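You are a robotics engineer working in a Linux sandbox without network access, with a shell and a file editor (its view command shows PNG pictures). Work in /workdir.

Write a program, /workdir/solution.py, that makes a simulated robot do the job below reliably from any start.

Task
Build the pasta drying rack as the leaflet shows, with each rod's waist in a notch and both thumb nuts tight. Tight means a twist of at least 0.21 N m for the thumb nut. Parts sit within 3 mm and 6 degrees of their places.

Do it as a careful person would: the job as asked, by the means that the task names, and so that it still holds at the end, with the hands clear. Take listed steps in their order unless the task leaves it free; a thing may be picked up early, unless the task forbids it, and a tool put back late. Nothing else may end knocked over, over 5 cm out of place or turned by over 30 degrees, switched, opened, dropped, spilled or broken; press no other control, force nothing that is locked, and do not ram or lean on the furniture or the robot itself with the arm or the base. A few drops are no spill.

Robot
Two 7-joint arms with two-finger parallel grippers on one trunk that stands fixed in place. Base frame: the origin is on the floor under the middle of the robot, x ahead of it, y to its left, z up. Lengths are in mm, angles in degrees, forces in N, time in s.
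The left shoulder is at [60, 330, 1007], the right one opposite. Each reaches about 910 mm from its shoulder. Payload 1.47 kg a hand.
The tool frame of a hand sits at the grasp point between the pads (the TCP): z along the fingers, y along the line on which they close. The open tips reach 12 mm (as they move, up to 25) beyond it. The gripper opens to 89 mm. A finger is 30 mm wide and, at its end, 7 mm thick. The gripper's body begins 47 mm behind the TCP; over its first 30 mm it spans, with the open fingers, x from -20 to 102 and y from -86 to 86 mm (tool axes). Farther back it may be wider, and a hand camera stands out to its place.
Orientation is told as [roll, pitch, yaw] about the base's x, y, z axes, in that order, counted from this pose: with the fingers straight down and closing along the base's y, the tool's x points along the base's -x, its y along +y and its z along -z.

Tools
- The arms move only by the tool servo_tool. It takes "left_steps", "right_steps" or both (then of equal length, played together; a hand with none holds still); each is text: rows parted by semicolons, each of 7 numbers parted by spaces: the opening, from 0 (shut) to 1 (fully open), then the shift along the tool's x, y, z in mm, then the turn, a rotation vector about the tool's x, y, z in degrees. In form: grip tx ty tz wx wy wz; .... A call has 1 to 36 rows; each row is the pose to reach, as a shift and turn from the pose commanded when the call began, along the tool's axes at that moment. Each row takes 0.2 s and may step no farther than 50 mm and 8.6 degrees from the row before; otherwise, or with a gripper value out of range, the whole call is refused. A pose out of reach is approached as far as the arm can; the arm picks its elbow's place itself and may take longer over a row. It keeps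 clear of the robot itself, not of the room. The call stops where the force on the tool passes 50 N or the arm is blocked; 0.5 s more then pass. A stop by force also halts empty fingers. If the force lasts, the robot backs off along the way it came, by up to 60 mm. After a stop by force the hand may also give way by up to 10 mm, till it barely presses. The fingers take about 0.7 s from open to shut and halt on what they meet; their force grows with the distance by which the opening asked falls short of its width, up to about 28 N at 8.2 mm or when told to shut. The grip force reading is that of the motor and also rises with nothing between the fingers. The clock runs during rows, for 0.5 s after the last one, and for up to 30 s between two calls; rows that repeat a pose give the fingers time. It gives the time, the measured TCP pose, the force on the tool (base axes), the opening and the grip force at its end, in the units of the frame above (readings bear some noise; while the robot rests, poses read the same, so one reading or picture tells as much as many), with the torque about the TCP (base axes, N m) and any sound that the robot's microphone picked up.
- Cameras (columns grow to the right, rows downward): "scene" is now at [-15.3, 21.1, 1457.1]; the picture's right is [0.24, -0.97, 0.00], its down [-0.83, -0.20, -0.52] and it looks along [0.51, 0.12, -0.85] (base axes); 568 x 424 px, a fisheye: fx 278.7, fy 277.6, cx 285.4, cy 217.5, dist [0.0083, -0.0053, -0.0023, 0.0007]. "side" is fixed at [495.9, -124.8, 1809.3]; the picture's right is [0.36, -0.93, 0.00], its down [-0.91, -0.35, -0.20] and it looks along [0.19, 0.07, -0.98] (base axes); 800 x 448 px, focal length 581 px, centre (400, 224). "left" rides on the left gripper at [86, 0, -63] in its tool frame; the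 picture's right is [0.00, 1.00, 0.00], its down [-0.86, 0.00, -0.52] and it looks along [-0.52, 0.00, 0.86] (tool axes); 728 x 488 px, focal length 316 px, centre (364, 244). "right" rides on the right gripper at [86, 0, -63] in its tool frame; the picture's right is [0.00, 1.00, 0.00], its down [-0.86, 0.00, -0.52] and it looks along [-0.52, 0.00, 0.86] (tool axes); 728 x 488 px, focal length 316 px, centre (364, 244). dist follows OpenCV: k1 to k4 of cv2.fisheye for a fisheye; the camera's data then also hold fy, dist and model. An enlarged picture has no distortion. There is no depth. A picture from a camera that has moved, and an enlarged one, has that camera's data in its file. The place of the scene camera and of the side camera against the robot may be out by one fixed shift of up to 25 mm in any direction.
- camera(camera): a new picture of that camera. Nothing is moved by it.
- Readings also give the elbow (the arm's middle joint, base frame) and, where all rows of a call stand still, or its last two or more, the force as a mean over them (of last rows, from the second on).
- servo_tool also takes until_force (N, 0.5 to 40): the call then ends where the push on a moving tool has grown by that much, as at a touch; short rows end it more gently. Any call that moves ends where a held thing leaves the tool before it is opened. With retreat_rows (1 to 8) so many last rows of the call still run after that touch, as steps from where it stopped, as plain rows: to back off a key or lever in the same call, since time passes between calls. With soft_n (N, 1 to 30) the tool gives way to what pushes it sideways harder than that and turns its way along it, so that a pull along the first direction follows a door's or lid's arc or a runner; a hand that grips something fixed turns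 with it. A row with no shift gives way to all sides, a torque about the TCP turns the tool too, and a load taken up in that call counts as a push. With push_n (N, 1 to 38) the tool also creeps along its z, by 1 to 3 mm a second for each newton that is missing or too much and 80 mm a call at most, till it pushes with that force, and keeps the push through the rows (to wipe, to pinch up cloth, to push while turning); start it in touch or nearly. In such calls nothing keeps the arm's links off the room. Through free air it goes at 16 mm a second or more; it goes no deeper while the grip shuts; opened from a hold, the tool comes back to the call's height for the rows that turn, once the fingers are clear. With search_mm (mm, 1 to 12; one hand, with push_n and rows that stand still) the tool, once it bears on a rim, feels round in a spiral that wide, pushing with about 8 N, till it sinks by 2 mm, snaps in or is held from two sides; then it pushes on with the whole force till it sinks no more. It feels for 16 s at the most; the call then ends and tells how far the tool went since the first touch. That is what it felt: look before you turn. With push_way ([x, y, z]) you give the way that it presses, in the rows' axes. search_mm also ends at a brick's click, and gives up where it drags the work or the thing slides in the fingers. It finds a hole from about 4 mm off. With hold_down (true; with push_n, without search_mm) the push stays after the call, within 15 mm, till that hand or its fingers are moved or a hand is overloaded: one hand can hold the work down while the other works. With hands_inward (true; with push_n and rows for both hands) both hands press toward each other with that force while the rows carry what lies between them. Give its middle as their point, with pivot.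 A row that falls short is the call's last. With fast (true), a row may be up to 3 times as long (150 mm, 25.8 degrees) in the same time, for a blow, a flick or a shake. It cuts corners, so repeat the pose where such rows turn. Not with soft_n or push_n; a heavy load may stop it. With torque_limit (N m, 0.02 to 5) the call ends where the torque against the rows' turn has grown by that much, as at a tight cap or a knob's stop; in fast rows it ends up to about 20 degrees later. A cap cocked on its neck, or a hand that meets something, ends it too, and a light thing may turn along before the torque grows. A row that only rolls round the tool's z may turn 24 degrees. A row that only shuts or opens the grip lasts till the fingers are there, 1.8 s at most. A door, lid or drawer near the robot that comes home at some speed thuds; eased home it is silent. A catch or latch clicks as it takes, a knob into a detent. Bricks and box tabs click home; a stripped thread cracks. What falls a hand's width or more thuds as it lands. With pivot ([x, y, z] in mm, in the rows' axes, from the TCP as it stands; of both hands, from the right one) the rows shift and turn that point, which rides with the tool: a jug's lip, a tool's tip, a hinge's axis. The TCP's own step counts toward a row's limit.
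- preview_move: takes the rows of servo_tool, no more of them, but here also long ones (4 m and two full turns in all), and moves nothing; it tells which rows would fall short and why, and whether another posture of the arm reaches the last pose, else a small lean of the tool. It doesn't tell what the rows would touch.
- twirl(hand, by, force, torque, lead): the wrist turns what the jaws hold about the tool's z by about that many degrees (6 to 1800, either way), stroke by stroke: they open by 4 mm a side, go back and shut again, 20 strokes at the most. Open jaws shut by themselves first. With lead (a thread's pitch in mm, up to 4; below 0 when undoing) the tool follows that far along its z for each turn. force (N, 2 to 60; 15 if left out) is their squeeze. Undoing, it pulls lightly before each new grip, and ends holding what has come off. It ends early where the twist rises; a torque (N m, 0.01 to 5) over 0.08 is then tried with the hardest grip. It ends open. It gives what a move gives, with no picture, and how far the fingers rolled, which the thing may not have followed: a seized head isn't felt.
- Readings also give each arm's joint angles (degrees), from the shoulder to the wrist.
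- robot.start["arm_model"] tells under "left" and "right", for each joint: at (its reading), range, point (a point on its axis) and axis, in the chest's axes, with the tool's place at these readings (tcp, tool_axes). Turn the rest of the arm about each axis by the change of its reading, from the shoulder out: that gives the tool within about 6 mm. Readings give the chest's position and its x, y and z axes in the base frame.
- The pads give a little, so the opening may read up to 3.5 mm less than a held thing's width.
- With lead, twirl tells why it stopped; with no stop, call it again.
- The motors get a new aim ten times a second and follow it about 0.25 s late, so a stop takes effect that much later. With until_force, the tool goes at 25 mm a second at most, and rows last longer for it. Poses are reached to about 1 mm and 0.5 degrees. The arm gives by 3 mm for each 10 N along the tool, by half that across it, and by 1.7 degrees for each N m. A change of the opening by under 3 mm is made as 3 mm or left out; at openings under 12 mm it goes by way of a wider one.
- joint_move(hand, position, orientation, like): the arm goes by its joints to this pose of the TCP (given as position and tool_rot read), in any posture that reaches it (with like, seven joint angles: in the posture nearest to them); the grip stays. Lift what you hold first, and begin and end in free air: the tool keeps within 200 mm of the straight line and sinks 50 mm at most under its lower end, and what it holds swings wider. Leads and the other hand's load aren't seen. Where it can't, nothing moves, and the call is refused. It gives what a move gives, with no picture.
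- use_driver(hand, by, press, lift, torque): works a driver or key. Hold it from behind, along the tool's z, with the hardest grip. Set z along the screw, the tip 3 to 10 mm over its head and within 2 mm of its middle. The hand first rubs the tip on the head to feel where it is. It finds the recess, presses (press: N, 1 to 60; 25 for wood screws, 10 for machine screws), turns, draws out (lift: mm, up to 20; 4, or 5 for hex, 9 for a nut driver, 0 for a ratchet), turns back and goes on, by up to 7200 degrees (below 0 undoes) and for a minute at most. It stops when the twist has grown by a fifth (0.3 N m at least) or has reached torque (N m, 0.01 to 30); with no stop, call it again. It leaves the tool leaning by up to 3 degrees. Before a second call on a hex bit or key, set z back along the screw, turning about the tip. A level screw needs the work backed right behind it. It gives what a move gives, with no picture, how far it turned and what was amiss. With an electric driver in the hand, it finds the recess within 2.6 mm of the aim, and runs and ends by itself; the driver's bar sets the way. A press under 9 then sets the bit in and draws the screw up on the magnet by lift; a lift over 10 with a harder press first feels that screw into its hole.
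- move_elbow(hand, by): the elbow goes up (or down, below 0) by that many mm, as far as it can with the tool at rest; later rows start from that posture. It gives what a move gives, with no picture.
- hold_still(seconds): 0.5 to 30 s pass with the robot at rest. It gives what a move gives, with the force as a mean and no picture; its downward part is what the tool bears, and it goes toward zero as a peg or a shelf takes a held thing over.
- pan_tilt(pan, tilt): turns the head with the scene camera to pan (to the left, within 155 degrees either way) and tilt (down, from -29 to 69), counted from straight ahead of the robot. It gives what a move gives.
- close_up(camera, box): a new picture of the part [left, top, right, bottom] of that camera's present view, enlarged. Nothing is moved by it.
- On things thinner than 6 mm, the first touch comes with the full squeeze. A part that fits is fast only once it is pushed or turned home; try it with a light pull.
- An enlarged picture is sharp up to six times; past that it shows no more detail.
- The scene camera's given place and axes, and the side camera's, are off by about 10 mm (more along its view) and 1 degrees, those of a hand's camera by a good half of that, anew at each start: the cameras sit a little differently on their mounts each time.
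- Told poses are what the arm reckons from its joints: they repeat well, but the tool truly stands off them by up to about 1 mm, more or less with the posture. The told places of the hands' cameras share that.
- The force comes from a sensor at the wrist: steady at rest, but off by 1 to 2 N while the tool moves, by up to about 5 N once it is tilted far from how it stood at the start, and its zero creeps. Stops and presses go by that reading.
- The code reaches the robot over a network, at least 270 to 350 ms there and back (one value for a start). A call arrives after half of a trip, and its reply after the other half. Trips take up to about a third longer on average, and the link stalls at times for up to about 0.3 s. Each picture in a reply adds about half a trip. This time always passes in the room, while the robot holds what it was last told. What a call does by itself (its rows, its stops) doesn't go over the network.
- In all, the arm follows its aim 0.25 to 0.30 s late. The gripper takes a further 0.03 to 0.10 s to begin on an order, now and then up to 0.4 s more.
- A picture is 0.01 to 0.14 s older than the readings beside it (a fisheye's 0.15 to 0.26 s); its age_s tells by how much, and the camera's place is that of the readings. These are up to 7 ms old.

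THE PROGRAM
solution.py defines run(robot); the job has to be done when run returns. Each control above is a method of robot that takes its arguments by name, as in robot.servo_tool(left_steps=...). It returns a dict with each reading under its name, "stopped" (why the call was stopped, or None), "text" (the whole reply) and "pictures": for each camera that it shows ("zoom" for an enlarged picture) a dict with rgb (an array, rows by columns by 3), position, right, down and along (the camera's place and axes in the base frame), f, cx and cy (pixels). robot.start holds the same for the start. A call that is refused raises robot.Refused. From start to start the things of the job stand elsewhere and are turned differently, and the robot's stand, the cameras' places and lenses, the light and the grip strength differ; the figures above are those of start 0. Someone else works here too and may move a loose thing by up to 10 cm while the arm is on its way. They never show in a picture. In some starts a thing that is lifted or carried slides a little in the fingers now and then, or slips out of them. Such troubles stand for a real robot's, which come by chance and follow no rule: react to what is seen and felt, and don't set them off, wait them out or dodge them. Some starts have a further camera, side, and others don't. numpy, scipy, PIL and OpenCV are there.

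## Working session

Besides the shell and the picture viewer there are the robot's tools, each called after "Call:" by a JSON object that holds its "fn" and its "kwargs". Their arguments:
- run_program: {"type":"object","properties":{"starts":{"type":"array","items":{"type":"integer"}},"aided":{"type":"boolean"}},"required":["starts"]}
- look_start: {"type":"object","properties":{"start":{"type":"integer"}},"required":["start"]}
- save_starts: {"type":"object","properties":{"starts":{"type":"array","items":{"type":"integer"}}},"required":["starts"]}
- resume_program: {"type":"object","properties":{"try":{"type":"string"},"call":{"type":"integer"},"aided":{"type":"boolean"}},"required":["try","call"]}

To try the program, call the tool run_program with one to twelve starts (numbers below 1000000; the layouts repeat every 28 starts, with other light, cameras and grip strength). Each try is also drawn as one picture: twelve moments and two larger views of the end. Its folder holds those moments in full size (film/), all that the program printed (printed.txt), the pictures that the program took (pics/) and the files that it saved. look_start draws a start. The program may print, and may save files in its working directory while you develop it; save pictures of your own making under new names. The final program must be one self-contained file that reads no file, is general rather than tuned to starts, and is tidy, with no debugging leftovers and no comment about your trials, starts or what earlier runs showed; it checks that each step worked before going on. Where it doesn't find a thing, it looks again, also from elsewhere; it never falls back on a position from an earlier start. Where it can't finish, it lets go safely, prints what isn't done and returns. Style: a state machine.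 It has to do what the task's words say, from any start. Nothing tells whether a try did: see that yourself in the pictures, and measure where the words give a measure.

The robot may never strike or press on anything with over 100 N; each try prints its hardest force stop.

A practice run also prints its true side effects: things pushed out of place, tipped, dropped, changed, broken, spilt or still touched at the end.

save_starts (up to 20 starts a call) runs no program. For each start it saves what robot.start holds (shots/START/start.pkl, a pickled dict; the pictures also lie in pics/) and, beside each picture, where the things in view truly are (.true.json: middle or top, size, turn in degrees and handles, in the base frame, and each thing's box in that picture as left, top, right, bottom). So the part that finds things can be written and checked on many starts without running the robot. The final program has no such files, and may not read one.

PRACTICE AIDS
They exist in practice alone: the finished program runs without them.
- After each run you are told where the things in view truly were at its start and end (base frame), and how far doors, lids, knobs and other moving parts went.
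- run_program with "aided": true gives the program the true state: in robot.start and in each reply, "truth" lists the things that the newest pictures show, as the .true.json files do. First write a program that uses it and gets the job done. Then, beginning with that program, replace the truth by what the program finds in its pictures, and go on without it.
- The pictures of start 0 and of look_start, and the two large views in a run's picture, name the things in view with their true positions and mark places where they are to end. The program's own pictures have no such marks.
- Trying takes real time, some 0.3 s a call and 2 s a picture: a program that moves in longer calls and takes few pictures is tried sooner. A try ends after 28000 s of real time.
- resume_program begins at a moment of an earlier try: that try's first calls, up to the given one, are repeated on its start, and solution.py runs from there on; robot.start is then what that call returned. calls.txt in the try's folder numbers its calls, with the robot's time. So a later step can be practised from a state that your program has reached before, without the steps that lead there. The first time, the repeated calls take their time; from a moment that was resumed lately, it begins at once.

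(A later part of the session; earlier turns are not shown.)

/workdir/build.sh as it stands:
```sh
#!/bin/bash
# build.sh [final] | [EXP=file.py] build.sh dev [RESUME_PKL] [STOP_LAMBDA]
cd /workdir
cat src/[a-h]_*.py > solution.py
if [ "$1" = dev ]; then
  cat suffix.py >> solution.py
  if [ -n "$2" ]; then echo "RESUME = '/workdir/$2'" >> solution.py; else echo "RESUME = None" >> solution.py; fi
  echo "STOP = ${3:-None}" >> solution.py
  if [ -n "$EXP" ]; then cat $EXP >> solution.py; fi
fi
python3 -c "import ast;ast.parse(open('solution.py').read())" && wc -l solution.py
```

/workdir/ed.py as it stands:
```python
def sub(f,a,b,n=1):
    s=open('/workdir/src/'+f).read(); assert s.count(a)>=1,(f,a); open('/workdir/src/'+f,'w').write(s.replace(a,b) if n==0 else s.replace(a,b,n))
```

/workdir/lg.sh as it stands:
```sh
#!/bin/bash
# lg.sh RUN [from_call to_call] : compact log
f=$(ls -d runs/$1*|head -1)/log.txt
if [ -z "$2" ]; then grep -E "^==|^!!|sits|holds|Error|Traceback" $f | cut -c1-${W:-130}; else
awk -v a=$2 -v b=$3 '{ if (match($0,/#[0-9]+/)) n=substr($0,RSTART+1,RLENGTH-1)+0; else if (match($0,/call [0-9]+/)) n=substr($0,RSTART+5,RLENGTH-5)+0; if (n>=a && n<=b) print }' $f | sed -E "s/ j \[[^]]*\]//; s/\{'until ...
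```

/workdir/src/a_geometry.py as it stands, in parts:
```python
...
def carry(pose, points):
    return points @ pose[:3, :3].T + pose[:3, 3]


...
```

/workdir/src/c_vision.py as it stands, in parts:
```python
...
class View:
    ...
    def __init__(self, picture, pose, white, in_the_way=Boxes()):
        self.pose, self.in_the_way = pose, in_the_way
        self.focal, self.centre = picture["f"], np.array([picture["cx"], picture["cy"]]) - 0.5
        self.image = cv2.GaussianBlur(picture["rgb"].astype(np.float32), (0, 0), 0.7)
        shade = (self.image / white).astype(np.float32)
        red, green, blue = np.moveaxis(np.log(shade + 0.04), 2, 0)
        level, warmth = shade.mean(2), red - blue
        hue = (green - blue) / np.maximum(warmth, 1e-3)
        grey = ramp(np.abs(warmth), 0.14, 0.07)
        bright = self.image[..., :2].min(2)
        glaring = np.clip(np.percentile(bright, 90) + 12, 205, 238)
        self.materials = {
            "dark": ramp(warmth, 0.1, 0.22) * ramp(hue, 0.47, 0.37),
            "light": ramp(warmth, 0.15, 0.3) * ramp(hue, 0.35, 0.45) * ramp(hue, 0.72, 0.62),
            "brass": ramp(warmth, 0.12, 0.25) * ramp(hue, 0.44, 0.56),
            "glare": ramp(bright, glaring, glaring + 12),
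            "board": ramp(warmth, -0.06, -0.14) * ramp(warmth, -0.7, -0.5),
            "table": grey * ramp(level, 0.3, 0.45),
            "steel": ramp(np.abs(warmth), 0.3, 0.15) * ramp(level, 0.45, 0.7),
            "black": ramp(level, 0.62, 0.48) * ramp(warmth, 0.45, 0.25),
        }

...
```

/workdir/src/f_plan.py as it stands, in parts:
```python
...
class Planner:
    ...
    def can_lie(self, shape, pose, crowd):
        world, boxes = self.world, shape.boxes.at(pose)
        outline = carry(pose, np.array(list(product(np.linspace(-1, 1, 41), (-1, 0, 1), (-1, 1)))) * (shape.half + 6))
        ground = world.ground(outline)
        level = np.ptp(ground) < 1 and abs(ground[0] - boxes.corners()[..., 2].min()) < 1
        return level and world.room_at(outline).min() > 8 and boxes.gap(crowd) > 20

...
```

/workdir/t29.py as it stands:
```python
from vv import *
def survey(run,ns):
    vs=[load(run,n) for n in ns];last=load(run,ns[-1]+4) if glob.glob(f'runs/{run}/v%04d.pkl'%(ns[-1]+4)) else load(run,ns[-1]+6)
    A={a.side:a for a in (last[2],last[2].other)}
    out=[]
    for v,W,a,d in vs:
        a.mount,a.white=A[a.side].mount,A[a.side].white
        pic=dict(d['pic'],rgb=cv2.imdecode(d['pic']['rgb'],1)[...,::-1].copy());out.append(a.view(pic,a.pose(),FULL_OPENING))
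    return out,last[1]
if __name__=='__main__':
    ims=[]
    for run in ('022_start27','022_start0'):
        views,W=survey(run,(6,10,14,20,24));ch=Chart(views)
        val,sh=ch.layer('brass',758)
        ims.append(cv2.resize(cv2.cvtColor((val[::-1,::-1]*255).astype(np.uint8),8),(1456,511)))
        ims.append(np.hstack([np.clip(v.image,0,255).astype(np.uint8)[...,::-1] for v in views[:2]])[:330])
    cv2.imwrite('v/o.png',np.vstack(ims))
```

```bash
cd /workdir; R="028_start32 028_start39 028_start44 028_start46 028_start64 028_start82 024_start28 024_start38 024_start47 024_start52 023_start10 023_start26"; mkdir -p old/src7; cp src/*.py old/src7/; python3 t31.py $R > v/a.out 2>&1 &
sleep 3; python3 - <<'E'
from ed import sub
sub('c_vision.py','''        glaring = np.clip(np.percentile(bright, 90) + 12, 205, 238)
''','''        glaring = np.interp(np.percentile(bright, 90), (145, 190, 226), (178, 205, 238))
''')
E
python3 t31.py $R > v/b.out 2>&1; wait; diff v/a.out v/b.out | sed -E 's/survey [0-9]+s//' | cut -c1-260
```

```text
1c1
< 028_start32  ['e[0. 0. 2.] tilt 0/0 0.97', 'e[-0.  1.  0.] tilt 0/0 0.97']
---
> 028_start32  ['e[0. 0. 2.] tilt 0/0 0.97', 'e[-0.  1.  0.] tilt 0/0 0.97']
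3,5c3,5
< 028_start39  ['e[-1.  1.  1.] tilt 0/0 0.96', 'e[-0.  1.  2.] tilt 25/26 0.92']
<     478 e[-0.  0.  1.] tilt 0/0 0.93 | 486 e[-0.  0.  1.] tilt 25/26 0.88 | 518 e[-0.  1.  1.] tilt 0/0 0.88 | 561 e[-0.  1.  1.] tilt 26/26 0.89 | 569 e[-0.  0.  1.] tilt 0/0 0.90 | 640 e[-0.  0.  0.] tilt 0/0 0.83
< 028_start44  ['e[ 1. -2.  1.] tilt 0/0 0.93', 'e[ 1. -2.  1.] tilt 24/27 0.90']
---
> 028_start39  ['e[-1.  1.  1.] tilt 0/0 0.96', 'e[-0.  1.  2.] tilt 25/26 0.92']
>     478 e[-0.  0.  1.] tilt 0/0 0.93 | 486 e[-0.  0.  1.] tilt 25/26 0.88 | 518 e[-0.  0.  1.] tilt 0/0 0.88 | 561 e[-0.  1.  1.] tilt 26/26 0.89 | 569 e[-0.  0.  1.] tilt 0/0 0.90 | 640 e[-0.  0.  0.] tilt 0/0 0.83
> 028_start44  ['e[ 1. -2.  1.] tilt 0/0 0.93', 'e[ 1. -2.  1.] tilt 25/27 0.91']
7,16c7,16
< 028_start46  ['e[ 0. -1. -0.] tilt 0/0 0.94', 'e[-0. -1. -1.] tilt 44/42 0.88']
<     479 e[-0. -1.  1.] tilt 0/0 0.94 | 487 e[-0. -1.  1.] tilt 40/42 0.88 | 560 e[ 0.  0. -1.] tilt 0/0 0.45 | 595 e[ 0. -0. -0.] tilt 0/0 0.83
< 028_start64  ['e[-0. -1.  1.] tilt 20/22 0.87', 'e[ 0. -1.  1.] tilt 22/24 0.87']
<     508 e[-1. -1.  2.] tilt 23/25 0.86 | 517 e[-1.  0.  2.] tilt 21/22 0.86 | 550 e[-1. -1. -1.] tilt 0/0 0.76 | 621 e[-0. -1.  1.] tilt 0/0 0.83
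< 028_start82  ['e[ 0.  0. -0.] tilt 0/0 0.93', 'e[0. 0. 1.] tilt 180/180 0.90']
<     491 e[-0. -0.  1.] tilt 0/0 0.82 | 499 e[ 0. -0.  0.] tilt 180/180 0.87 | 598 e[-0.  0.  2.] tilt 90/90 0.83 | 631 e[-0.  0.  2.] tilt 90/90 0.82 | 664 e[-0.  0.  1.] tilt 90/90 0.84 | 697 e[-0.  0.  1.] tilt 90/90 0.83
< 024_start28  ['e[-0.  0.  0.] tilt 0/0 0.92', 'e[-1. -1.  4.] tilt 162/90 0.76']
<     581 e[-0. -0.  1.] tilt 0/0 0.93 | 589 e[ 0. -0.  0.] tilt 90/90 0.81 | 618 e[ 0. -0.  1.] tilt 0/0 0.91 | 695 e[-0. -0.  0.] tilt 0/0 0.96 | 742 e[ 1.  0. -1.] tilt 0/0 0.85
< 024_start38  ['e[ 1. -1.  0.] tilt 25/25 0.89', 'e[ 0. -1. -1.] tilt 90/90 0.81']
<     589 e[-0.  0.  2.] tilt 24/25 0.87 | 597 e[ 0. -1.  1.] tilt 90/90 0.78 | 628 e[1. 0. 1.] tilt 0/0 0.85 | 715 e[ 1. -0. -0.] tilt 0/0 0.85
---
> 028_start46  ['e[ 0. -1. -0.] tilt 0/0 0.94', 'e[-0. -1. -1.] tilt 43/42 0.88']
>     479 e[-0. -1.  1.] tilt 0/0 0.94 | 487 e[-0. -1.  1.] tilt 40/42 0.89 | 560 e[ 0.  0. -0.] tilt 0/0 0.88 | 595 e[ 0. -0. -0.] tilt 0/0 0.83
> 028_start64  ['e[-0. -1.  1.] tilt 20/22 0.87', 'e[ 0. -1.  1.] tilt 22/24 0.87']
>     508 e[-1. -1.  2.] tilt 23/25 0.85 | 517 e[-1.  0.  2.] tilt 21/22 0.87 | 550 e[-1. -1. -1.] tilt 0/0 0.75 | 621 e[-0. -1.  1.] tilt 0/0 0.82
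> 028_start82  ['e[ 0.  0. -0.] tilt 0/0 0.93', 'e[0. 0. 1.] tilt 180/180 0.90']
>     491 e[-0. -0.  1.] tilt 0/0 0.82 | 499 e[ 0. -0.  0.] tilt 180/180 0.87 | 598 e[-0.  0.  1.] tilt 90/90 0.83 | 631 e[-0.  0.  2.] tilt 90/90 0.82 | 664 e[-0.  0.  1.] tilt 90/90 0.84 | 697 e[-0.  0.  1.] tilt 90/90 0.83
> 024_start28  ['e[-0.  0.  0.] tilt 0/0 0.92', 'e[-1. -1.  4.] tilt 162/90 0.76']
>     581 e[-0. -0.  1.] tilt 0/0 0.93 | 589 e[ 0. -0.  0.] tilt 90/90 0.81 | 618 e[ 0. -0.  1.] tilt 0/0 0.91 | 695 e[-0. -0.  0.] tilt 0/0 0.96 | 742 e[ 1. -0. -1.] tilt 0/0 0.85
> 024_start38  ['e[ 1. -0.  0.] tilt 26/25 0.89', 'e[ 0. -1. -1.] tilt 90/90 0.81']
>     589 e[-0.  0.  2.] tilt 24/25 0.88 | 597 e[ 0. -1.  1.] tilt 90/90 0.79 | 628 e[1. 0. 1.] tilt 0/0 0.86 | 715 e[ 1. -0. -0.] tilt 0/0 0.85
19c19
< 024_start52  ['e[ 0. -0.  0.] tilt 0/0 0.92', 'e[ 0. -0.  1.] tilt 0/0 0.92']
---
> 024_start52  ['e[ 0. -0.  0.] tilt 0/0 0.92', 'e[ 0. -0.  1.] tilt 0/0 0.92']
21,22c21,22
< 023_start10  ['e[-0.  0.  2.] tilt 26/25 0.89', 'e[ 0. -1.  0.] tilt 90/90 0.82']
<     34 e[-0.  0.  1.] tilt 23/25 0.90 | 42 e[ 0. -1.  1.] tilt 90/90 0.80 | 74 e[ 0. -1.  0.] tilt 0/0 0.92 | 110 e[-0.  0.  2.] tilt 0/0 0.87
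---
> 023_start10  ['e[-0.  0.  2.] tilt 25/25 0.90', 'e[ 0. -1.  0.] tilt 90/90 0.81']
>     34 e[-0.  0.  1.] tilt 23/25 0.89 | 42 e[ 0. -1.  1.] tilt 90/90 0.80 | 74 e[ 0. -1.  0.] tilt 0/0 0.92 | 110 e[-0.  0.  2.] tilt 0/0 0.87
24c24
<     34 e[-0. -0. -0.] tilt 0/0 0.83 | 42 e[-0. -0.  1.] tilt 180/180 0.86 | 74 e[-0.  1. -0.] tilt 90/90 0.72 | 108 e[ 0. -1.  2.] tilt 90/90 0.75 | 160 e[-0. -0.  1.] tilt 0/0 0.84 | 168 e[-1.  0.  0.] tilt 180/180 0.80 | 197 e[-1.  0. -0.] tilt 90/90 0.70 
---
>     34 e[-0. -0. -0.] tilt 0/0 0.85 | 42 e[-0. -0.  1.] tilt 180/180 0.86 | 74 e[-0.  1. -0.] tilt 90/90 0.72 | 108 e[ 0. -1.  2.] tilt 90/90 0.75 | 160 e[-0. -0.  1.] tilt 0/0 0.83 | 168 e[-1.  0.  0.] tilt 180/180 0.79 | 197 e[-1.  0. -0.] tilt 90/90 0.70 
```

```bash
cd /workdir; ./build.sh dev runs/028_start82/s0598.pkl
```

```text
2221 solution.py
```

Call:
{"fn": "resume_program", "kwargs": {"try": "028_start82", "call": 598, "aided": true}}

```text
start 82: the program ran to its end; ended at 1505 s after 152 calls; force stops 0; side effects: none; picture: runs/030_start82/film.png
truly, at the start (base frame, mm): pasta rack base middle [745.0, -243.0, 754.0], turned -91.0 degrees; square post middle [727.0, -572.0, 771.0], turned -93.0 degrees; square post middle [725.0, -622.0, 771.0], turned -93.0 degrees; notched beam middle [730.0, -460.0, 770.0], turned -3.0 degrees; clamp rail middle [727.0, -518.0, 766.0], turned -3.0 degrees; drying rod middle [687.0, 196.0, 768.0], turned -88.0 degrees; drying rod middle [688.0, 165.0, 768.0], turned -88.0 degrees; drying rod middle [689.0, 134.0, 768.0], turned -88.0 degrees; drying rod middle [690.0, 103.0, 768.0], turned -88.0 degrees; drying rod middle [691.0, 72.0, 768.0], turned -88.0 degrees; drying rod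 middle [692.0, 41.0, 768.0], turned -88.0 degrees; drying rod middle [693.0, 10.0, 768.0], turned -88.0 degrees; drying rod middle [694.0, -21.0, 768.0], turned -88.0 degrees; thumb nut middle [790.0, -734.0, 748.0], turned 124.0 degrees; thumb nut middle [570.0, -700.0, 748.0], turned 161.0 degrees; rack frame board middle [725.0, -564.0, 750.0], turned -93.0 degrees
truly, at the end (base frame, mm): pasta rack base middle [602.0, -242.0, 754.0], turned -91.0 degrees; square post middle [600.0, -360.0, 868.0], turned -3.0 degrees; square post middle [603.0, -124.0, 868.0], turned -3.0 degrees; notched beam middle [602.0, -241.0, 961.0], turned 89.0 degrees; clamp rail middle [601.0, -241.0, 977.0], turned -91.0 degrees; drying rod middle [604.0, -147.0, 966.0], turned -91.0 degrees; drying rod middle [603.0, -174.0, 966.0], turned -91.0 degrees; drying rod middle [603.0, -201.0, 966.0], turned -90.0 degrees; drying rod middle [602.0, -228.0, 966.0], turned -91.0 degrees; drying rod middle [602.0, -254.0, 966.0], turned -91.0 degrees; drying rod middle [601.0, -281.0, 966.0], turned -91.0 degrees; drying rod middle [601.0, -308.0, 966.0], turned -91.0 degrees; drying rod middle [600.0, -336.0, 966.0], turned -91.0 degrees; thumb nut middle [603.0, -124.0, 991.0], turned 153.0 degrees; thumb nut middle [600.0, -360.0, 991.0], turned 155.0 degrees; rack frame board middle [725.0, -564.0, 750.0], turned -93.0 degrees
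Setback in set_down: something is in the way of the nut.
The rack is built and both thumb nuts are tight.
calls 750 real 580
```

```bash
cd /workdir; W=210 ./lg.sh 030_start82 598 700 | grep -v "picture" | head -100
```

```text
== survey call 598 real 0 
 #600 servo r n8 [580.3,-623.3,999.0] [0.3,30.8,-180.0] F [0.8,-0.1,0.1] w 88.8 t1102 
 #604 servo r n7 [640.0,-403.7,1059.5] [-0.1,30.9,179.9] F [0.2,0.0,0.1] w 88.8 t1107 
 #608 servo r n7 [580.2,-184.3,1059.0] [-0.1,30.9,179.8] F [0.2,-0.1,0.1] w 88.8 t1112 
 #612 servo r n11 [419.6,-540.6,1060.1] [0.0,15.2,160.3] F [0.1,0.1,-0.1] w 88.8 t1117 
 #614 servo l n9 [585.8,302.5,1004.8] [0.0,31.0,-179.9] F [-0.2,0.1,-0.1] w 88.8 t1120 
 #618 servo l n8 [645.7,62.2,1005.1] [0.0,31.0,-179.8] F [-0.2,0.0,-0.5] w 88.8 t1125 
 base [ 601.2 -242. 754. ] x[ 0.012 1. -0. ] z[-0. 0. 1.] like 0.73
 rod board [691.3 87.4 746. ] x[1. 0.032 0. ] z[0. 0. 1.] like 0.92
 frame board [ 725.4 -562.9 746. ] x[ 0.999 -0.052 0. ] z[0. 0. 1.] like 0.94
 nut [ 800.8 -730.6 755.6] x[-0. -0. 1.] z[0.75 0.661 0. ] like 0.83
== choose call 620 real 34 
== examine call 620 real 34 
 #622 servo l n15 [419.8,540.5,1060.0] [0.2,15.0,-159.9] F [-0.1,0.0,-0.2] w 88.8 t1137 
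 #623 move_ r n1 [420.4,-539.7,1060.0] [0.1,15.2,160.3] F [0.2,0.0,0.1] w 88.8 t1138 
 #625 servo r n12 [708.4,-706.3,816.1] [0.1,15.1,159.9] F [0.3,-0.1,0.2] w 88.8 t1142 
 #629 servo r n3 [731.4,-649.1,804.5] [0.1,15.1,159.9] F [0.2,-0.2,0.0] w 88.8 t1146 
 examined [ 0.6 -1.9 -1.2] 1.0 [ 801.4 -732.5 754.4] x[-0. -0. 1.] z[0.762 0.648 0. ] like 0.82 tilt 90 [([800.0,-734.0,753.0],90)]
== choose call 631 real 57 
== pick call 631 real 94 right nut -> [ 640. -620. 766.] x[ 0. 0. -1.] z[0. 1. 0.] g273
 #633 servo r n10 [760.2,-687.9,827.1] [-0.3,44.8,130.4] F [-0.3,-0.2,0.2] w 88.8 t1182 
 #634 servo r n2 [760.2,-688.2,827.3] [-0.2,44.8,130.5] F [0.0,-0.3,0.0] w 38.9 t1183 
 #635 servo r n2 [760.2,-688.2,827.3] [-0.2,44.8,130.5] F [-0.1,-0.1,0.1] w 38.9 t1184 
 relocate nut [-0.1 0.6 0.3] [ 801.3 -732. 754.7] x[0.001 0.001 1. ] z[ 0.762 0.648 -0.002] like 0.91
 #638 servo r n3 [780.4,-711.8,796.2] [0.3,45.1,130.3] F [0.1,-0.2,-0.2] w 38.9 t1188 
 relocate nut [-0.2 -0.1 0.3] [ 801.2 -732. 755. ] x[0.002 0.002 1. ] z[ 0.767 0.642 -0.003] like 0.88
 #641 servo r n2 [782.9,-713.2,793.5] [0.3,45.2,130.3] F [0.1,-0.2,0.0] w 38.9 t1191 
 #642 servo r n7 uf4 [794.7,-727.1,775.2] [0.3,45.0,130.2] F [0.0,-0.3,0.2] w 38.9 t1194 
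 #643 servo r n2 [794.4,-727.6,775.5] [0.3,45.1,130.2] F [-0.1,-0.3,0.1] w 15.8 t1195 
 #644 servo r n5 [795.0,-727.3,805.2] [0.3,45.0,130.2] F [0.1,-0.4,-0.7] w 15.8 t1197 
== set_down call 644 real 133 
 #646 servo r n18 [643.9,-621.6,818.3] [-0.1,14.9,-180.0] F [0.1,-0.1,-0.5] w 15.8 t1202 
 hold change [-2. 1.5 -0.2] [-0. 0. -0.] like 0.85 0.67 0.72
 #649 servo r n2 [645.4,-621.4,801.1] [-0.1,14.9,-180.0] F [0.0,-0.2,-0.6] w 15.8 t1206 
 #650 servo r n4 uf3 [645.5,-621.7,796.6] [-0.1,14.9,-180.0] F [0.2,-0.3,-0.4] w 15.8 t1208 stopped in row 3 (right hand): the force on the tool changed by as much as was asked; the commanded pose now lies on t
!! SETBACK something is in the way of the nut
== recover call 650 real 153 
 #651 servo r n7 [645.4,-621.0,841.6] [-0.1,14.9,-180.0] F [0.4,-0.2,-0.5] w 15.8 t1210 
== set_down call 651 real 158 
 #652 move_ r n1 [645.3,-620.9,841.5] [0.0,14.9,-180.0] F [0.2,-0.3,-0.7] w 15.8 t1212 
 #654 servo r n2 [644.9,-622.4,820.0] [0.0,15.4,-180.0] F [0.3,-0.3,-0.3] w 15.8 t1213 
 hold change [-1.6 1.2 -0.1] [-0. -0. -0.] like 0.85 0.72 0.74
 #657 servo r n2 [646.6,-622.4,803.0] [0.0,15.4,-180.0] F [0.3,-0.2,-0.6] w 15.8 t1217 
 #658 servo r n4 uf3 [646.6,-622.7,797.1] [0.0,15.4,-180.0] F [-0.1,0.0,0.1] w 15.8 t1218 stopped in row 4 (right hand): the force on the tool changed by as much as was asked; the commanded pose now lies on the
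 #659 servo r n2 [646.6,-622.7,797.1] [0.0,15.4,-180.0] F [0.3,-0.1,0.0] w 38.9 t1220 
 #660 servo r n7 [628.3,-622.0,864.6] [0.0,15.4,-180.0] F [0.2,-0.2,-0.1] w 38.9 t1222 
== examine call 660 real 177 
 #662 servo r n3 [578.1,-627.3,835.6] [0.0,15.4,180.0] F [0.3,-0.2,0.0] w 38.9 t1224 
 #666 servo r n4 [577.4,-562.2,821.9] [0.0,15.4,-179.9] F [0.2,-0.1,-0.1] w 38.9 t1228 
 examined [5.8 0. 1.6] 0.0 [ 646.2 -621. 773.6] x[-0. -0. 1.] z[0.009 1. 0. ] like 0.78 tilt 90 [([646.0,-623.0,773.0],90)]
== choose call 668 real 185 
== pick call 668 real 187 right nut -> [ 680. -540. 764.5] x[ 0.906 0. -0.423] z[0.423 0. 0.906] g123
 #670 servo r n20 [646.9,-567.3,852.5] [-0.1,-29.8,-90.5] F [0.0,-0.3,-0.2] w 38.9 t1238 
 #671 servo r n2 [646.7,-567.4,852.5] [0.0,-29.8,-90.6] F [0.2,-0.4,0.0] w 38.9 t1239 
 relocate nut [0.2 1.1 0.1] [ 646.3 -619.8 773.6] x[ 0. -0.001 1. ] z[-0. 1. 0.001] like 0.83
 #674 servo r n3 [645.7,-588.3,814.6] [-0.2,-30.2,-90.0] F [0.0,-0.3,0.1] w 38.9 t1243 
 relocate nut [-0.1 0.2 0.2] [ 646.2 -619.6 773.8] x[ 0. -0.001 1. ] z[-0.007 1. 0.001] like 0.81
 #677 servo r n2 [645.8,-590.2,810.4] [-0.2,-30.2,-89.5] F [0.1,-0.2,0.1] w 38.9 t1246 
 #678 servo r n7 uf4 [645.9,-603.1,788.3] [-0.2,-30.2,-89.5] F [0.0,-0.3,0.2] w 38.9 t1248 
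 #679 servo r n2 [646.0,-602.8,788.5] [-0.2,-30.2,-89.5] F [0.1,-0.1,0.5] w 26.1 t1250 
 #680 servo r n4 [646.1,-603.0,818.2] [-0.2,-30.1,-89.5] F [0.1,-0.4,-0.6] w 26.1 t1252 
== set_down call 680 real 206 
 #682 servo r n21 [673.2,-547.9,860.1] [-3.2,33.6,-165.3] F [0.4,-0.5,-0.4] w 26.1 t1257 
 #683 servo r n4 [674.3,-543.5,815.6] [-7.7,35.2,-170.8] F [0.2,-0.1,-0.3] w 26.1 t1259 
 hold change [0. 0. 0.] [0. 0. 0.] like 0.62 0.67 0.67
 #686 servo r n2 [674.4,-543.0,797.4] [-7.7,35.2,-170.8] F [0.2,-0.1,-0.4] w 26.1 t1263 
 #687 servo r n4 uf3 [674.7,-543.6,789.6] [-7.7,35.2,-170.8] F [0.1,-0.2,0.4] w 26.1 t1264 stopped in row 4 (right hand): the force on the tool changed by as much as was asked; the commanded pose now lies on th
 #688 servo r n2 [674.7,-543.6,789.6] [-7.7,35.2,-170.8] F [0.1,-0.1,0.2] w 39.3 t1266 
 #689 servo r n7 [636.5,-558.7,846.5] [-7.7,35.2,-170.8] F [0.4,-0.2,0.1] w 39.3 t1268 
== examine call 689 real 229 
 #690 move_ r n1 [636.2,-559.6,846.3] [-7.7,35.3,-170.8] F [-0.1,0.1,0.2] w 39.3 t1270 
 #692 servo r n2 [640.5,-560.8,812.4] [-7.7,35.2,-170.8] F [0.4,-0.2,0.0] w 39.3 t1272 
 #695 move_ r n1 [640.6,-561.2,813.0] [-7.7,35.3,-170.8] F [0.2,0.0,0.0] w 39.3 t1275 
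 #697 servo r n6 [623.7,-494.1,805.2] [-7.8,35.0,-170.9] F [0.3,-0.1,-0.1] w 39.3 t1277 
 examined [-5.7 1.1 -6. ] 25.0 [ 674.7 -538.7 762.4] x[1. 0. 0.] z[-0. 0. 1.] like 0.83 tilt 0 [([675.0,-539.0,760.0],0)]
== choose call 699 real 239 
== pick call 699 real 239 right nut -> left nut g0
 #700 move_ r n1 [624.2,-494.2,805.6] [-7.8,35.1,-170.9] F [0.2,-0.2,-0.1] w 39.3 t1282 
```

```bash
cd /workdir; python3 - <<'E'
from ed import sub
sub('f_plan.py','''        outline = carry(pose, np.array(list(product(np.linspace(-1, 1, 41), (-1, 0, 1), (-1, 1)))) * (shape.half + 6))
''','''        outline = carry(pose, np.array(list(product(*(np.linspace(-h, h, int(h / 4) + 2) for h in shape.half + 6)))))
''')
E
python3 t12.py 0 8 10 | cut -c1-400; ./build.sh dev
```

```text
0 16s pullr Rpo g8 0.0/1.4 Rpo g8 0.0/1.0 (to beam 36 rows 0s) l l l l l l l l [R nut g97 0.1/0.1->[ 660. -380.  762.] up1.0 1s] Rnu g0 0.0/0.0 (carry nut 43 rows 0s) [R nut g141 0.0/2.2->[640. 320. 764.] up0.9 8s] Lnu g0 0.0/0.0
8 22s pullr [R post g23 0.0/0.2->[ 740. -260.  751.] up1.0 6s] Rpo g9 0.2/1.0 [R post g23 0.0/0.2->[ 740. -240.  751.] up1.0 6s] Rpo g9 0.3/0.7 (carry beam 33 rows 0s) r r r r r r r r (to nut 35 rows 0s) [R nut g125 0.1/0.0->[ 700. -540.  764.] up0.9 1s] Rnu g0 0.1/0.0 [R nut g97 0.2/0.0->[ 640. -660.  762.] up1.0 2s] Rnu g0 0.0/0.0
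10 8s pullr Rpo g8 0.1/1.2 Rpo g8 0.0/0.9 (to beam 36 rows 0s) r r r r l l l l (to nut 33 rows 0s) [R nut g125 0.1/0.1->[ 660. -440.  764.] up0.9 1s] Rnu g0 0.0/0.0 (carry nut 34 rows 0s) [R nut g141 0.6/0.8->[ 640. -340.  764.] up0.9 1s] Rnu g0 0.0/0.5
2221 solution.py
```

Call:
{"fn": "run_program", "kwargs": {"starts": [29,33,37,40,51,55]}}

```text
start 29: the program ran to its end; ended at 1533 s after 789 calls; force stops 0; side effects: none; picture: runs/031_start29/film.png
truly, at the start (base frame, mm): pasta rack base middle [740.0, -95.0, 754.0], turned -85.0 degrees; square post middle [696.0, -404.0, 771.0], turned -92.0 degrees; square post middle [694.0, -454.0, 771.0], turned -92.0 degrees; notched beam middle [698.0, -292.0, 770.0], turned -2.0 degrees; clamp rail middle [696.0, -350.0, 766.0], turned -2.0 degrees; drying rod middle [724.0, 322.0, 768.0], turned -93.0 degrees; drying rod middle [722.0, 291.0, 768.0], turned -93.0 degrees; drying rod middle [720.0, 260.0, 768.0], turned -93.0 degrees; drying rod middle [719.0, 229.0, 768.0], turned -93.0 degrees; drying rod middle [717.0, 198.0, 768.0], turned -93.0 degrees; drying rod middle [715.0, 167.0, 768.0], turned -93.0 degrees; drying rod middle [714.0, 136.0, 768.0], turned -93.0 degrees; drying rod middle [712.0, 105.0, 768.0], turned -93.0 degrees; thumb nut middle [739.0, -573.0, 748.0], turned 13.0 degrees; thumb nut middle [579.0, -513.0, 760.0], turned 12.0 degrees
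truly, at the end (base frame, mm): pasta rack base middle [605.0, -100.0, 754.0], turned -88.0 degrees; square post middle [609.0, -218.0, 868.0], turned 0.0 degrees; square post middle [601.0, 18.0, 868.0], turned 0.0 degrees; notched beam middle [606.0, -99.0, 961.0], turned 92.0 degrees; clamp rail middle [605.0, -100.0, 977.0], turned 92.0 degrees; drying rod middle [603.0, -32.0, 966.0], turned -87.0 degrees; drying rod middle [604.0, -59.0, 966.0], turned -87.0 degrees; drying rod middle [605.0, -86.0, 966.0], turned -88.0 degrees; drying rod middle [602.0, -5.0, 966.0], turned -80.0 degrees; drying rod middle [606.0, -113.0, 966.0], turned -88.0 degrees; drying rod middle [607.0, -140.0, 966.0], turned -88.0 degrees; drying rod middle [608.0, -167.0, 966.0], turned -89.0 degrees; drying rod middle [609.0, -193.0, 966.0], turned -88.0 degrees; thumb nut middle [601.0, 18.0, 991.0], turned 6.0 degrees; thumb nut middle [609.0, -218.0, 991.0], turned 7.0 degrees; rack frame board middle [694.0, -396.0, 750.0], turned -92.0 degrees
Setback in pick: the rod slipped out of the fingers.
Setback in pick: the rod slipped out of the fingers.
Setback in insert: the rod slipped out of the fingers.
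The rack is built and both thumb nuts are tight.
calls 789 real 2221

start 33: the program ran to its end; ended at 1387 s after 692 calls; force stops 0; side effects: none; picture: runs/031_start33/film.png
truly, at the start (base frame, mm): pasta rack base middle [745.0, -147.0, 754.0], turned -89.0 degrees; square post middle [715.0, -458.0, 771.0], turned -95.0 degrees; square post middle [711.0, -508.0, 771.0], turned -95.0 degrees; notched beam middle [722.0, -347.0, 770.0], turned -5.0 degrees; clamp rail middle [717.0, -404.0, 766.0], turned -5.0 degrees; drying rod middle [707.0, 263.0, 768.0], turned -86.0 degrees; drying rod middle [709.0, 233.0, 768.0], turned -86.0 degrees; drying rod middle [711.0, 202.0, 768.0], turned -86.0 degrees; drying rod middle [713.0, 171.0, 768.0], turned -86.0 degrees; drying rod middle [715.0, 140.0, 768.0], turned -86.0 degrees; drying rod middle [717.0, 109.0, 768.0], turned -86.0 degrees; drying rod middle [719.0, 78.0, 768.0], turned -86.0 degrees; drying rod middle [721.0, 47.0, 768.0], turned -86.0 degrees; thumb nut middle [716.0, -650.0, 748.0], turned -144.0 degrees; thumb nut middle [780.0, -573.0, 760.0], turned 55.0 degrees
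truly, at the end (base frame, mm): pasta rack base middle [604.0, -148.0, 754.0], turned -89.0 degrees; square post middle [606.0, -266.0, 868.0], turned -1.0 degrees; square post middle [603.0, -30.0, 868.0], turned -1.0 degrees; notched beam middle [604.0, -147.0, 961.0], turned 91.0 degrees; clamp rail middle [604.0, -148.0, 977.0], turned 91.0 degrees; drying rod middle [602.0, -53.0, 966.0], turned -89.0 degrees; drying rod middle [602.0, -80.0, 966.0], turned -89.0 degrees; drying rod middle [603.0, -107.0, 966.0], turned -89.0 degrees; drying rod middle [603.0, -134.0, 966.0], turned -88.0 degrees; drying rod middle [603.0, -161.0, 966.0], turned -89.0 degrees; drying rod middle [604.0, -188.0, 966.0], turned -90.0 degrees; drying rod middle [605.0, -215.0, 966.0], turned -90.0 degrees; drying rod middle [605.0, -242.0, 966.0], turned -90.0 degrees; thumb nut middle [606.0, -266.0, 991.0], turned -154.0 degrees; thumb nut middle [603.0, -30.0, 991.0], turned 47.0 degrees; rack frame board middle [713.0, -450.0, 750.0], turned -95.0 degrees
The rack is built and both thumb nuts are tight.
calls 692 real 2010

start 37: the program ran to its end; ended at 1390 s after 696 calls; force stops 0; side effects: none; picture: runs/031_start37/film.png
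truly, at the start (base frame, mm): pasta rack base middle [746.0, -55.0, 754.0], turned -94.0 degrees; square post middle [707.0, -358.0, 771.0], turned -90.0 degrees; square post middle [707.0, -408.0, 771.0], turned -90.0 degrees; notched beam middle [705.0, -246.0, 770.0], turned 0.0 degrees; clamp rail middle [705.0, -304.0, 766.0], turned 0.0 degrees; drying rod middle [726.0, 364.0, 768.0], turned -97.0 degrees; drying rod middle [722.0, 333.0, 768.0], turned -97.0 degrees; drying rod middle [718.0, 302.0, 768.0], turned -97.0 degrees; drying rod middle [714.0, 272.0, 768.0], turned -97.0 degrees; drying rod middle [711.0, 241.0, 768.0], turned -97.0 degrees; drying rod middle [707.0, 210.0, 768.0], turned -97.0 degrees; drying rod middle [703.0, 179.0, 768.0], turned -97.0 degrees; drying rod middle [699.0, 149.0, 768.0], turned -97.0 degrees; thumb nut middle [708.0, -473.0, 760.0], turned 3.0 degrees; thumb nut middle [595.0, -522.0, 748.0], turned 147.0 degrees; rack frame board middle [705.0, -350.0, 750.0], turned -90.0 degrees
truly, at the end (base frame, mm): pasta rack base middle [604.0, -53.0, 754.0], turned -92.0 degrees; square post middle [600.0, -171.0, 868.0], turned -4.0 degrees; square post middle [607.0, 64.0, 868.0], turned -4.0 degrees; notched beam middle [603.0, -53.0, 961.0], turned 88.0 degrees; clamp rail middle [603.0, -53.0, 977.0], turned 89.0 degrees; drying rod middle [605.0, 41.0, 966.0], turned -91.0 degrees; drying rod middle [604.0, 14.0, 966.0], turned -91.0 degrees; drying rod middle [603.0, -13.0, 966.0], turned -91.0 degrees; drying rod middle [602.0, -40.0, 966.0], turned -91.0 degrees; drying rod middle [602.0, -67.0, 966.0], turned -91.0 degrees; drying rod middle [601.0, -93.0, 966.0], turned -91.0 degrees; drying rod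 middle [601.0, -121.0, 966.0], turned -91.0 degrees; drying rod middle [600.0, -147.0, 966.0], turned -91.0 degrees; thumb nut middle [607.0, 64.0, 991.0], turned 11.0 degrees; thumb nut middle [600.0, -171.0, 991.0], turned 134.0 degrees
Setback in pick: the rod slipped out of the fingers.
The rack is built and both thumb nuts are tight.
calls 696 real 2004

start 40: the program ran to its end; ended at 1673 s after 883 calls; force stops 0; side effects: rack rail on the floor; rack rod0 on the floor; rack rod1 on the floor; rack rod2 on the floor; rack rod3 on the floor; rack rod4 on the floor; picture: runs/031_start40/film.png
truly, at the start (base frame, mm): pasta rack base middle [747.0, -149.0, 754.0], turned -91.0 degrees; square post middle [702.0, -451.0, 771.0], turned -89.0 degrees; square post middle [702.0, -501.0, 771.0], turned -89.0 degrees; notched beam middle [698.0, -339.0, 770.0], turned 1.0 degrees; clamp rail middle [699.0, -397.0, 766.0], turned 1.0 degrees; drying rod middle [696.0, 292.0, 768.0], turned -93.0 degrees; drying rod middle [694.0, 261.0, 768.0], turned -93.0 degrees; drying rod middle [693.0, 230.0, 768.0], turned -93.0 degrees; drying rod middle [691.0, 199.0, 768.0], turned -93.0 degrees; drying rod middle [689.0, 168.0, 768.0], turned -93.0 degrees; drying rod middle [687.0, 137.0, 768.0], turned -93.0 degrees; drying rod middle [685.0, 106.0, 768.0], turned -93.0 degrees; drying rod middle [683.0, 75.0, 768.0], turned -93.0 degrees; thumb nut middle [712.0, -625.0, 748.0], turned -36.0 degrees; thumb nut middle [797.0, -565.0, 760.0], turned 161.0 degrees; rack rod board middle [690.0, 184.0, 754.0], turned -93.0 degrees
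truly, at the end (base frame, mm): pasta rack base middle [603.0, -146.0, 754.0], turned -91.0 degrees; square post middle [601.0, -264.0, 868.0], turned -1.0 degrees; square post middle [606.0, -28.0, 868.0], turned -1.0 degrees; notched beam middle [604.0, -146.0, 961.0], turned 89.0 degrees; clamp rail middle [346.0, -92.0, 6.0], turned -97.0 degrees; drying rod middle [289.0, -31.0, 14.0], turned -98.0 degrees; drying rod middle [286.0, -68.0, 14.0], turned -102.0 degrees; drying rod middle [266.0, 243.0, 6.0], turned 19.0 degrees; drying rod middle [-310.0, -243.0, 6.0], turned -83.0 degrees; drying rod middle [115.0, -470.0, 6.0], turned 126.0 degrees; drying rod middle [293.0, -156.0, 21.0], turned 74.0 degrees; drying rod middle [267.0, -167.0, 13.0], turned 52.0 degrees; drying rod middle [-79.0, -1842.0, 6.0], turned -90.0 degrees; thumb nut middle [712.0, -625.0, 748.0], turned -36.0 degrees; thumb nut middle [797.0, -565.0, 760.0], turned 161.0 degrees; rack frame board middle [699.0, -443.0, 750.0], turned -89.0 degrees
Setback in pick: the rod slipped out of the fingers.
Setback in insert: the rail slipped out of the fingers.
Setback in choose: there is no part in view and in reach for the rod 1.
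Setback in choose: there is no part in view and in reach for the rod 1.
Setback in choose: there is no part in view and in reach for the rod 1.
Setback in choose: there is no part in view and in reach for the rod 1.
Setback in choose: there is no part in view and in reach for the rod 1.
Setback in choose: there is no part in view and in reach for the rod 1.
Setback in choose: there is no part in view and in reach for the rod 1.
Not done: rod 1, rod 2, rod 3, rod 4, rod 5, rod 6, rod 7, rod 8, rail, right nut, left nut.
calls 883 real 2126

start 51: the program ran to its end; ended at 1295 s after 631 calls; force stops 0; side effects: none; picture: runs/031_start51/film.png
truly, at the start (base frame, mm): pasta rack base middle [747.0, -205.0, 754.0], turned -87.0 degrees; square post middle [709.0, -525.0, 771.0], turned -88.0 degrees; square post middle [711.0, -575.0, 771.0], turned -88.0 degrees; notched beam middle [702.0, -414.0, 770.0], turned 2.0 degrees; clamp rail middle [705.0, -472.0, 766.0], turned 2.0 degrees; drying rod middle [702.0, 239.0, 768.0], turned -84.0 degrees; drying rod middle [706.0, 209.0, 768.0], turned -84.0 degrees; drying rod middle [709.0, 178.0, 768.0], turned -84.0 degrees; drying rod middle [713.0, 147.0, 768.0], turned -84.0 degrees; drying rod middle [716.0, 116.0, 768.0], turned -84.0 degrees; drying rod middle [720.0, 85.0, 768.0], turned -84.0 degrees; drying rod middle [723.0, 55.0, 768.0], turned -84.0 degrees; drying rod middle [727.0, 24.0, 768.0], turned -84.0 degrees; thumb nut middle [569.0, -282.0, 748.0], turned 142.0 degrees; thumb nut middle [816.0, -639.0, 760.0], turned -47.0 degrees
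truly, at the end (base frame, mm): pasta rack base middle [600.0, -206.0, 754.0], turned -90.0 degrees; square post middle [600.0, -324.0, 868.0], turned -2.0 degrees; square post middle [601.0, -88.0, 868.0], turned -2.0 degrees; notched beam middle [601.0, -207.0, 961.0], turned 90.0 degrees; clamp rail middle [600.0, -207.0, 977.0], turned 90.0 degrees; drying rod middle [600.0, -112.0, 966.0], turned -89.0 degrees; drying rod middle [600.0, -139.0, 966.0], turned -89.0 degrees; drying rod middle [600.0, -166.0, 966.0], turned -91.0 degrees; drying rod middle [600.0, -193.0, 966.0], turned -89.0 degrees; drying rod middle [600.0, -220.0, 966.0], turned -90.0 degrees; drying rod middle [600.0, -247.0, 966.0], turned -90.0 degrees; drying rod middle [600.0, -274.0, 966.0], turned -91.0 degrees; drying rod middle [600.0, -301.0, 966.0], turned -90.0 degrees; thumb nut middle [600.0, -324.0, 991.0], turned 136.0 degrees; thumb nut middle [601.0, -88.0, 991.0], turned -4.0 degrees; rack frame board middle [707.0, -518.0, 750.0], turned -88.0 degrees
The rack is built and both thumb nuts are tight.
calls 631 real 1975

start 55: the program ran to its end; ended at 1264 s after 623 calls; force stops 0; side effects: none; picture: runs/031_start55/film.png
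truly, at the start (base frame, mm): pasta rack base middle [774.0, -60.0, 754.0], turned -89.0 degrees; square post middle [717.0, -358.0, 771.0], turned -89.0 degrees; square post middle [718.0, -408.0, 771.0], turned -89.0 degrees; notched beam middle [714.0, -246.0, 770.0], turned 1.0 degrees; clamp rail middle [714.0, -304.0, 766.0], turned 1.0 degrees; drying rod middle [675.0, 362.0, 768.0], turned -87.0 degrees; drying rod middle [676.0, 331.0, 768.0], turned -87.0 degrees; drying rod middle [678.0, 300.0, 768.0], turned -87.0 degrees; drying rod middle [680.0, 269.0, 768.0], turned -87.0 degrees; drying rod middle [682.0, 238.0, 768.0], turned -87.0 degrees; drying rod middle [684.0, 207.0, 768.0], turned -87.0 degrees; drying rod middle [686.0, 176.0, 768.0], turned -87.0 degrees; drying rod middle [688.0, 145.0, 768.0], turned -87.0 degrees; thumb nut middle [732.0, -519.0, 748.0], turned 127.0 degrees; thumb nut middle [835.0, -498.0, 748.0], turned 26.0 degrees; rack frame board middle [715.0, -350.0, 750.0], turned -89.0 degrees
truly, at the end (base frame, mm): pasta rack base middle [608.0, -61.0, 754.0], turned -89.0 degrees; square post middle [609.0, -179.0, 869.0], turned -1.0 degrees; square post middle [606.0, 57.0, 869.0], turned -1.0 degrees; notched beam middle [606.0, -61.0, 961.0], turned 91.0 degrees; clamp rail middle [606.0, -61.0, 977.0], turned 91.0 degrees; drying rod middle [604.0, 33.0, 966.0], turned -88.0 degrees; drying rod middle [604.0, 6.0, 966.0], turned -88.0 degrees; drying rod middle [605.0, -21.0, 966.0], turned -88.0 degrees; drying rod middle [605.0, -48.0, 966.0], turned -89.0 degrees; drying rod middle [605.0, -75.0, 966.0], turned -88.0 degrees; drying rod middle [606.0, -102.0, 966.0], turned -88.0 degrees; drying rod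 middle [606.0, -129.0, 966.0], turned -88.0 degrees; drying rod middle [606.0, -156.0, 966.0], turned -88.0 degrees; thumb nut middle [608.0, -179.0, 991.0], turned 110.0 degrees; thumb nut middle [605.0, 56.0, 991.0], turned 8.0 degrees
The rack is built and both thumb nuts are tight.
calls 623 real 1868
```

```bash
cd /workdir; grep -n "SETBACK" runs/031_*/log.txt | cut -c1-140 | head -12; grep -n "== pick.*rail" runs/031_start40/log.txt
```

```text
runs/031_start29/log.txt:297:!! SETBACK the rod slipped out of the fingers
runs/031_start29/log.txt:386:!! SETBACK the rod slipped out of the fingers
runs/031_start29/log.txt:441:!! SETBACK the rod slipped out of the fingers
runs/031_start37/log.txt:328:!! SETBACK the rod slipped out of the fingers
runs/031_start40/log.txt:219:!! SETBACK the rod slipped out of the fingers
runs/031_start40/log.txt:546:!! SETBACK the rail slipped out of the fingers
runs/031_start40/log.txt:620:!! SETBACK there is no part in view and in reach for the rod 1
runs/031_start40/log.txt:681:!! SETBACK there is no part in view and in reach for the rod 1
runs/031_start40/log.txt:744:!! SETBACK there is no part in view and in reach for the rod 1
runs/031_start40/log.txt:805:!! SETBACK there is no part in view and in reach for the rod 1
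runs/031_start40/log.txt:867:!! SETBACK there is no part in view and in reach for the rod 1
runs/031_start40/log.txt:931:!! SETBACK there is no part in view and in reach for the rod 1
524:== pick call 469 real 983 right rail -> rail g3
```

```bash
cd /workdir; sed -n 516,552p runs/031_start40/log.txt | cut -c1-330
```

```text
    holds rod 5 True like 0.90
    sits rod 6 True [-0.2  0.1  0.2] 178.9
    holds rod 6 True like 0.89
    sits rod 7 True [-0.5  0.3  0.3] 177.6
    holds rod 7 True like 0.91
    sits rod 8 True [0.1 0.5 0.5] 179.0
    holds rod 8 True like 0.92
== choose call 469 real 983 
== pick call 469 real 983 right rail -> rail g3
  #471 servo l n20  [418.0, 540.0, 1059.6] [-0.2, 14.9, -160.0] F [-0.5, 0.4, -1.6] w 18.9 j [-34 -24   2 130   4  60 -14] t782   
  #473 servo r n11  [706.7, -398.6, 864.8] [0.4, 10.1, -179.1] F [-0.5, -0.3, -0.1] w 18.4 j [-13  34   8  91  -5  46  -4] t786   
  #474 servo r n2  [706.5, -398.6, 864.9] [0.4, 10.1, -179.1] F [-0.4, -0.2, -0.1] w 40.3 j [-13  34   8  91  -5  46  -4] t788   
  #475 servo r n2  [706.7, -397.7, 864.8] [0.4, 10.1, -179.1] F [-0.5, -0.2, 0.0] w 40.3 j [-13  34   8  91  -5  46  -4] t789   
  #477 picture right
    relocate rail [ 0.1  0.1 -0.6] [ 698.6 -397.6  766.1] x[ 1.     0.01  -0.002] z[ 0.002 -0.     1.   ] like 0.99
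  #478 servo r n3  [715.3, -397.6, 819.3] [-0.2, 9.9, -179.8] F [-0.4, -0.2, -0.2] w 40.3 j [-12  39   8  89  -5  42  -4] t792   
  #480 picture right
    relocate rail [ 0.2  0.2 -0.3] [ 698.8 -397.4  765.7] x[ 1.     0.01  -0.006] z[ 0.006 -0.     1.   ] like 0.97
  #481 servo r n2  [716.0, -397.6, 816.1] [0.3, 9.7, -179.2] F [-1.0, -0.7, -0.1] w 40.3 j [-12  40   8  89  -6  42  -4] t796   
  #482 servo r n7 {'until_force': 4} [720.7, -397.9, 790.0] [0.3, 9.7, -179.2] F [-0.4, -0.2, -0.1] w 40.3 j [-12  43   7  88  -6  40  -3] t798   
  #483 servo r n2  [720.6, -397.8, 790.1] [0.3, 9.7, -179.2] F [-0.2, -0.4, -0.1] w 25.9 j [-12  43   7  88  -6  40  -4] t800   
  #484 servo r n4  [720.8, -397.3, 820.0] [0.3, 9.7, -179.2] F [-0.3, -0.5, -0.6] w 25.9 j [-12  40   7  87  -6  43  -4] t802   
== insert call 484 real 1011 
  #486 servo r n23  [653.2, -347.2, 1025.2] [-0.1, 10.3, -91.7] F [-0.1, -0.5, -0.4] w 25.9 j [-23  26  24  76   0  80 -90] t808   
  #488 picture right
  #490 servo r n8  [628.1, -333.9, 1058.9] [30.8, 0.0, -83.1] F [-0.8, -0.1, -1.5] w 25.9 j [ -27   -4   25  118   11   36 -106] t813   
  #492 picture right
  #494 servo r n8  [658.8, -110.0, 1025.7] [-0.2, 10.1, -91.5] F [-0.3, -0.3, -0.4] w 25.9 j [ -4  35  34  65 -10  80 -63] t818   
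  #496 picture right
  #498 servo r n5  [568.3, -113.9, 1070.3] [0.2, 10.1, -91.6] F [-0.1, -0.7, -0.1] w 0.0 j [-13  14  38  88   1  77 -65] t822 stopped in row 5 (right hand): the held thing left the tool; the commanded pose is now the measured one  
!! SETBACK the rail slipped out of the fingers
== recover call 498 real 1045 
  #499 servo r n2  [568.4, -113.8, 1070.7] [0.1, 10.1, -91.5] F [0.2, -0.5, 0.1] w 6.1 j [-13  14  38  87   1  77 -65] t824   
  #500 servo r n7  [567.4, -126.3, 1139.3] [0.1, 10.1, -91.5] F [-0.1, -0.2, 0.3] w 6.1 j [-12  16  37  74   0  89 -65] t826   
== survey call 500 real 1053 
  #502 servo r n21  [583.7, -621.4, 1003.0] [0.1, 30.9, -179.9] F [-0.8, -0.3, -0.8] w 6.1 j [-39   7   6 112  26  37 -51] t832   
  #503 servo r n2  [583.7, -621.5, 1003.3] [0.1, 30.9, -179.9] F [-0.8, -0.3, -0.8] w 88.8 j [-39   7   6 112  26  37 -51] t834   
```

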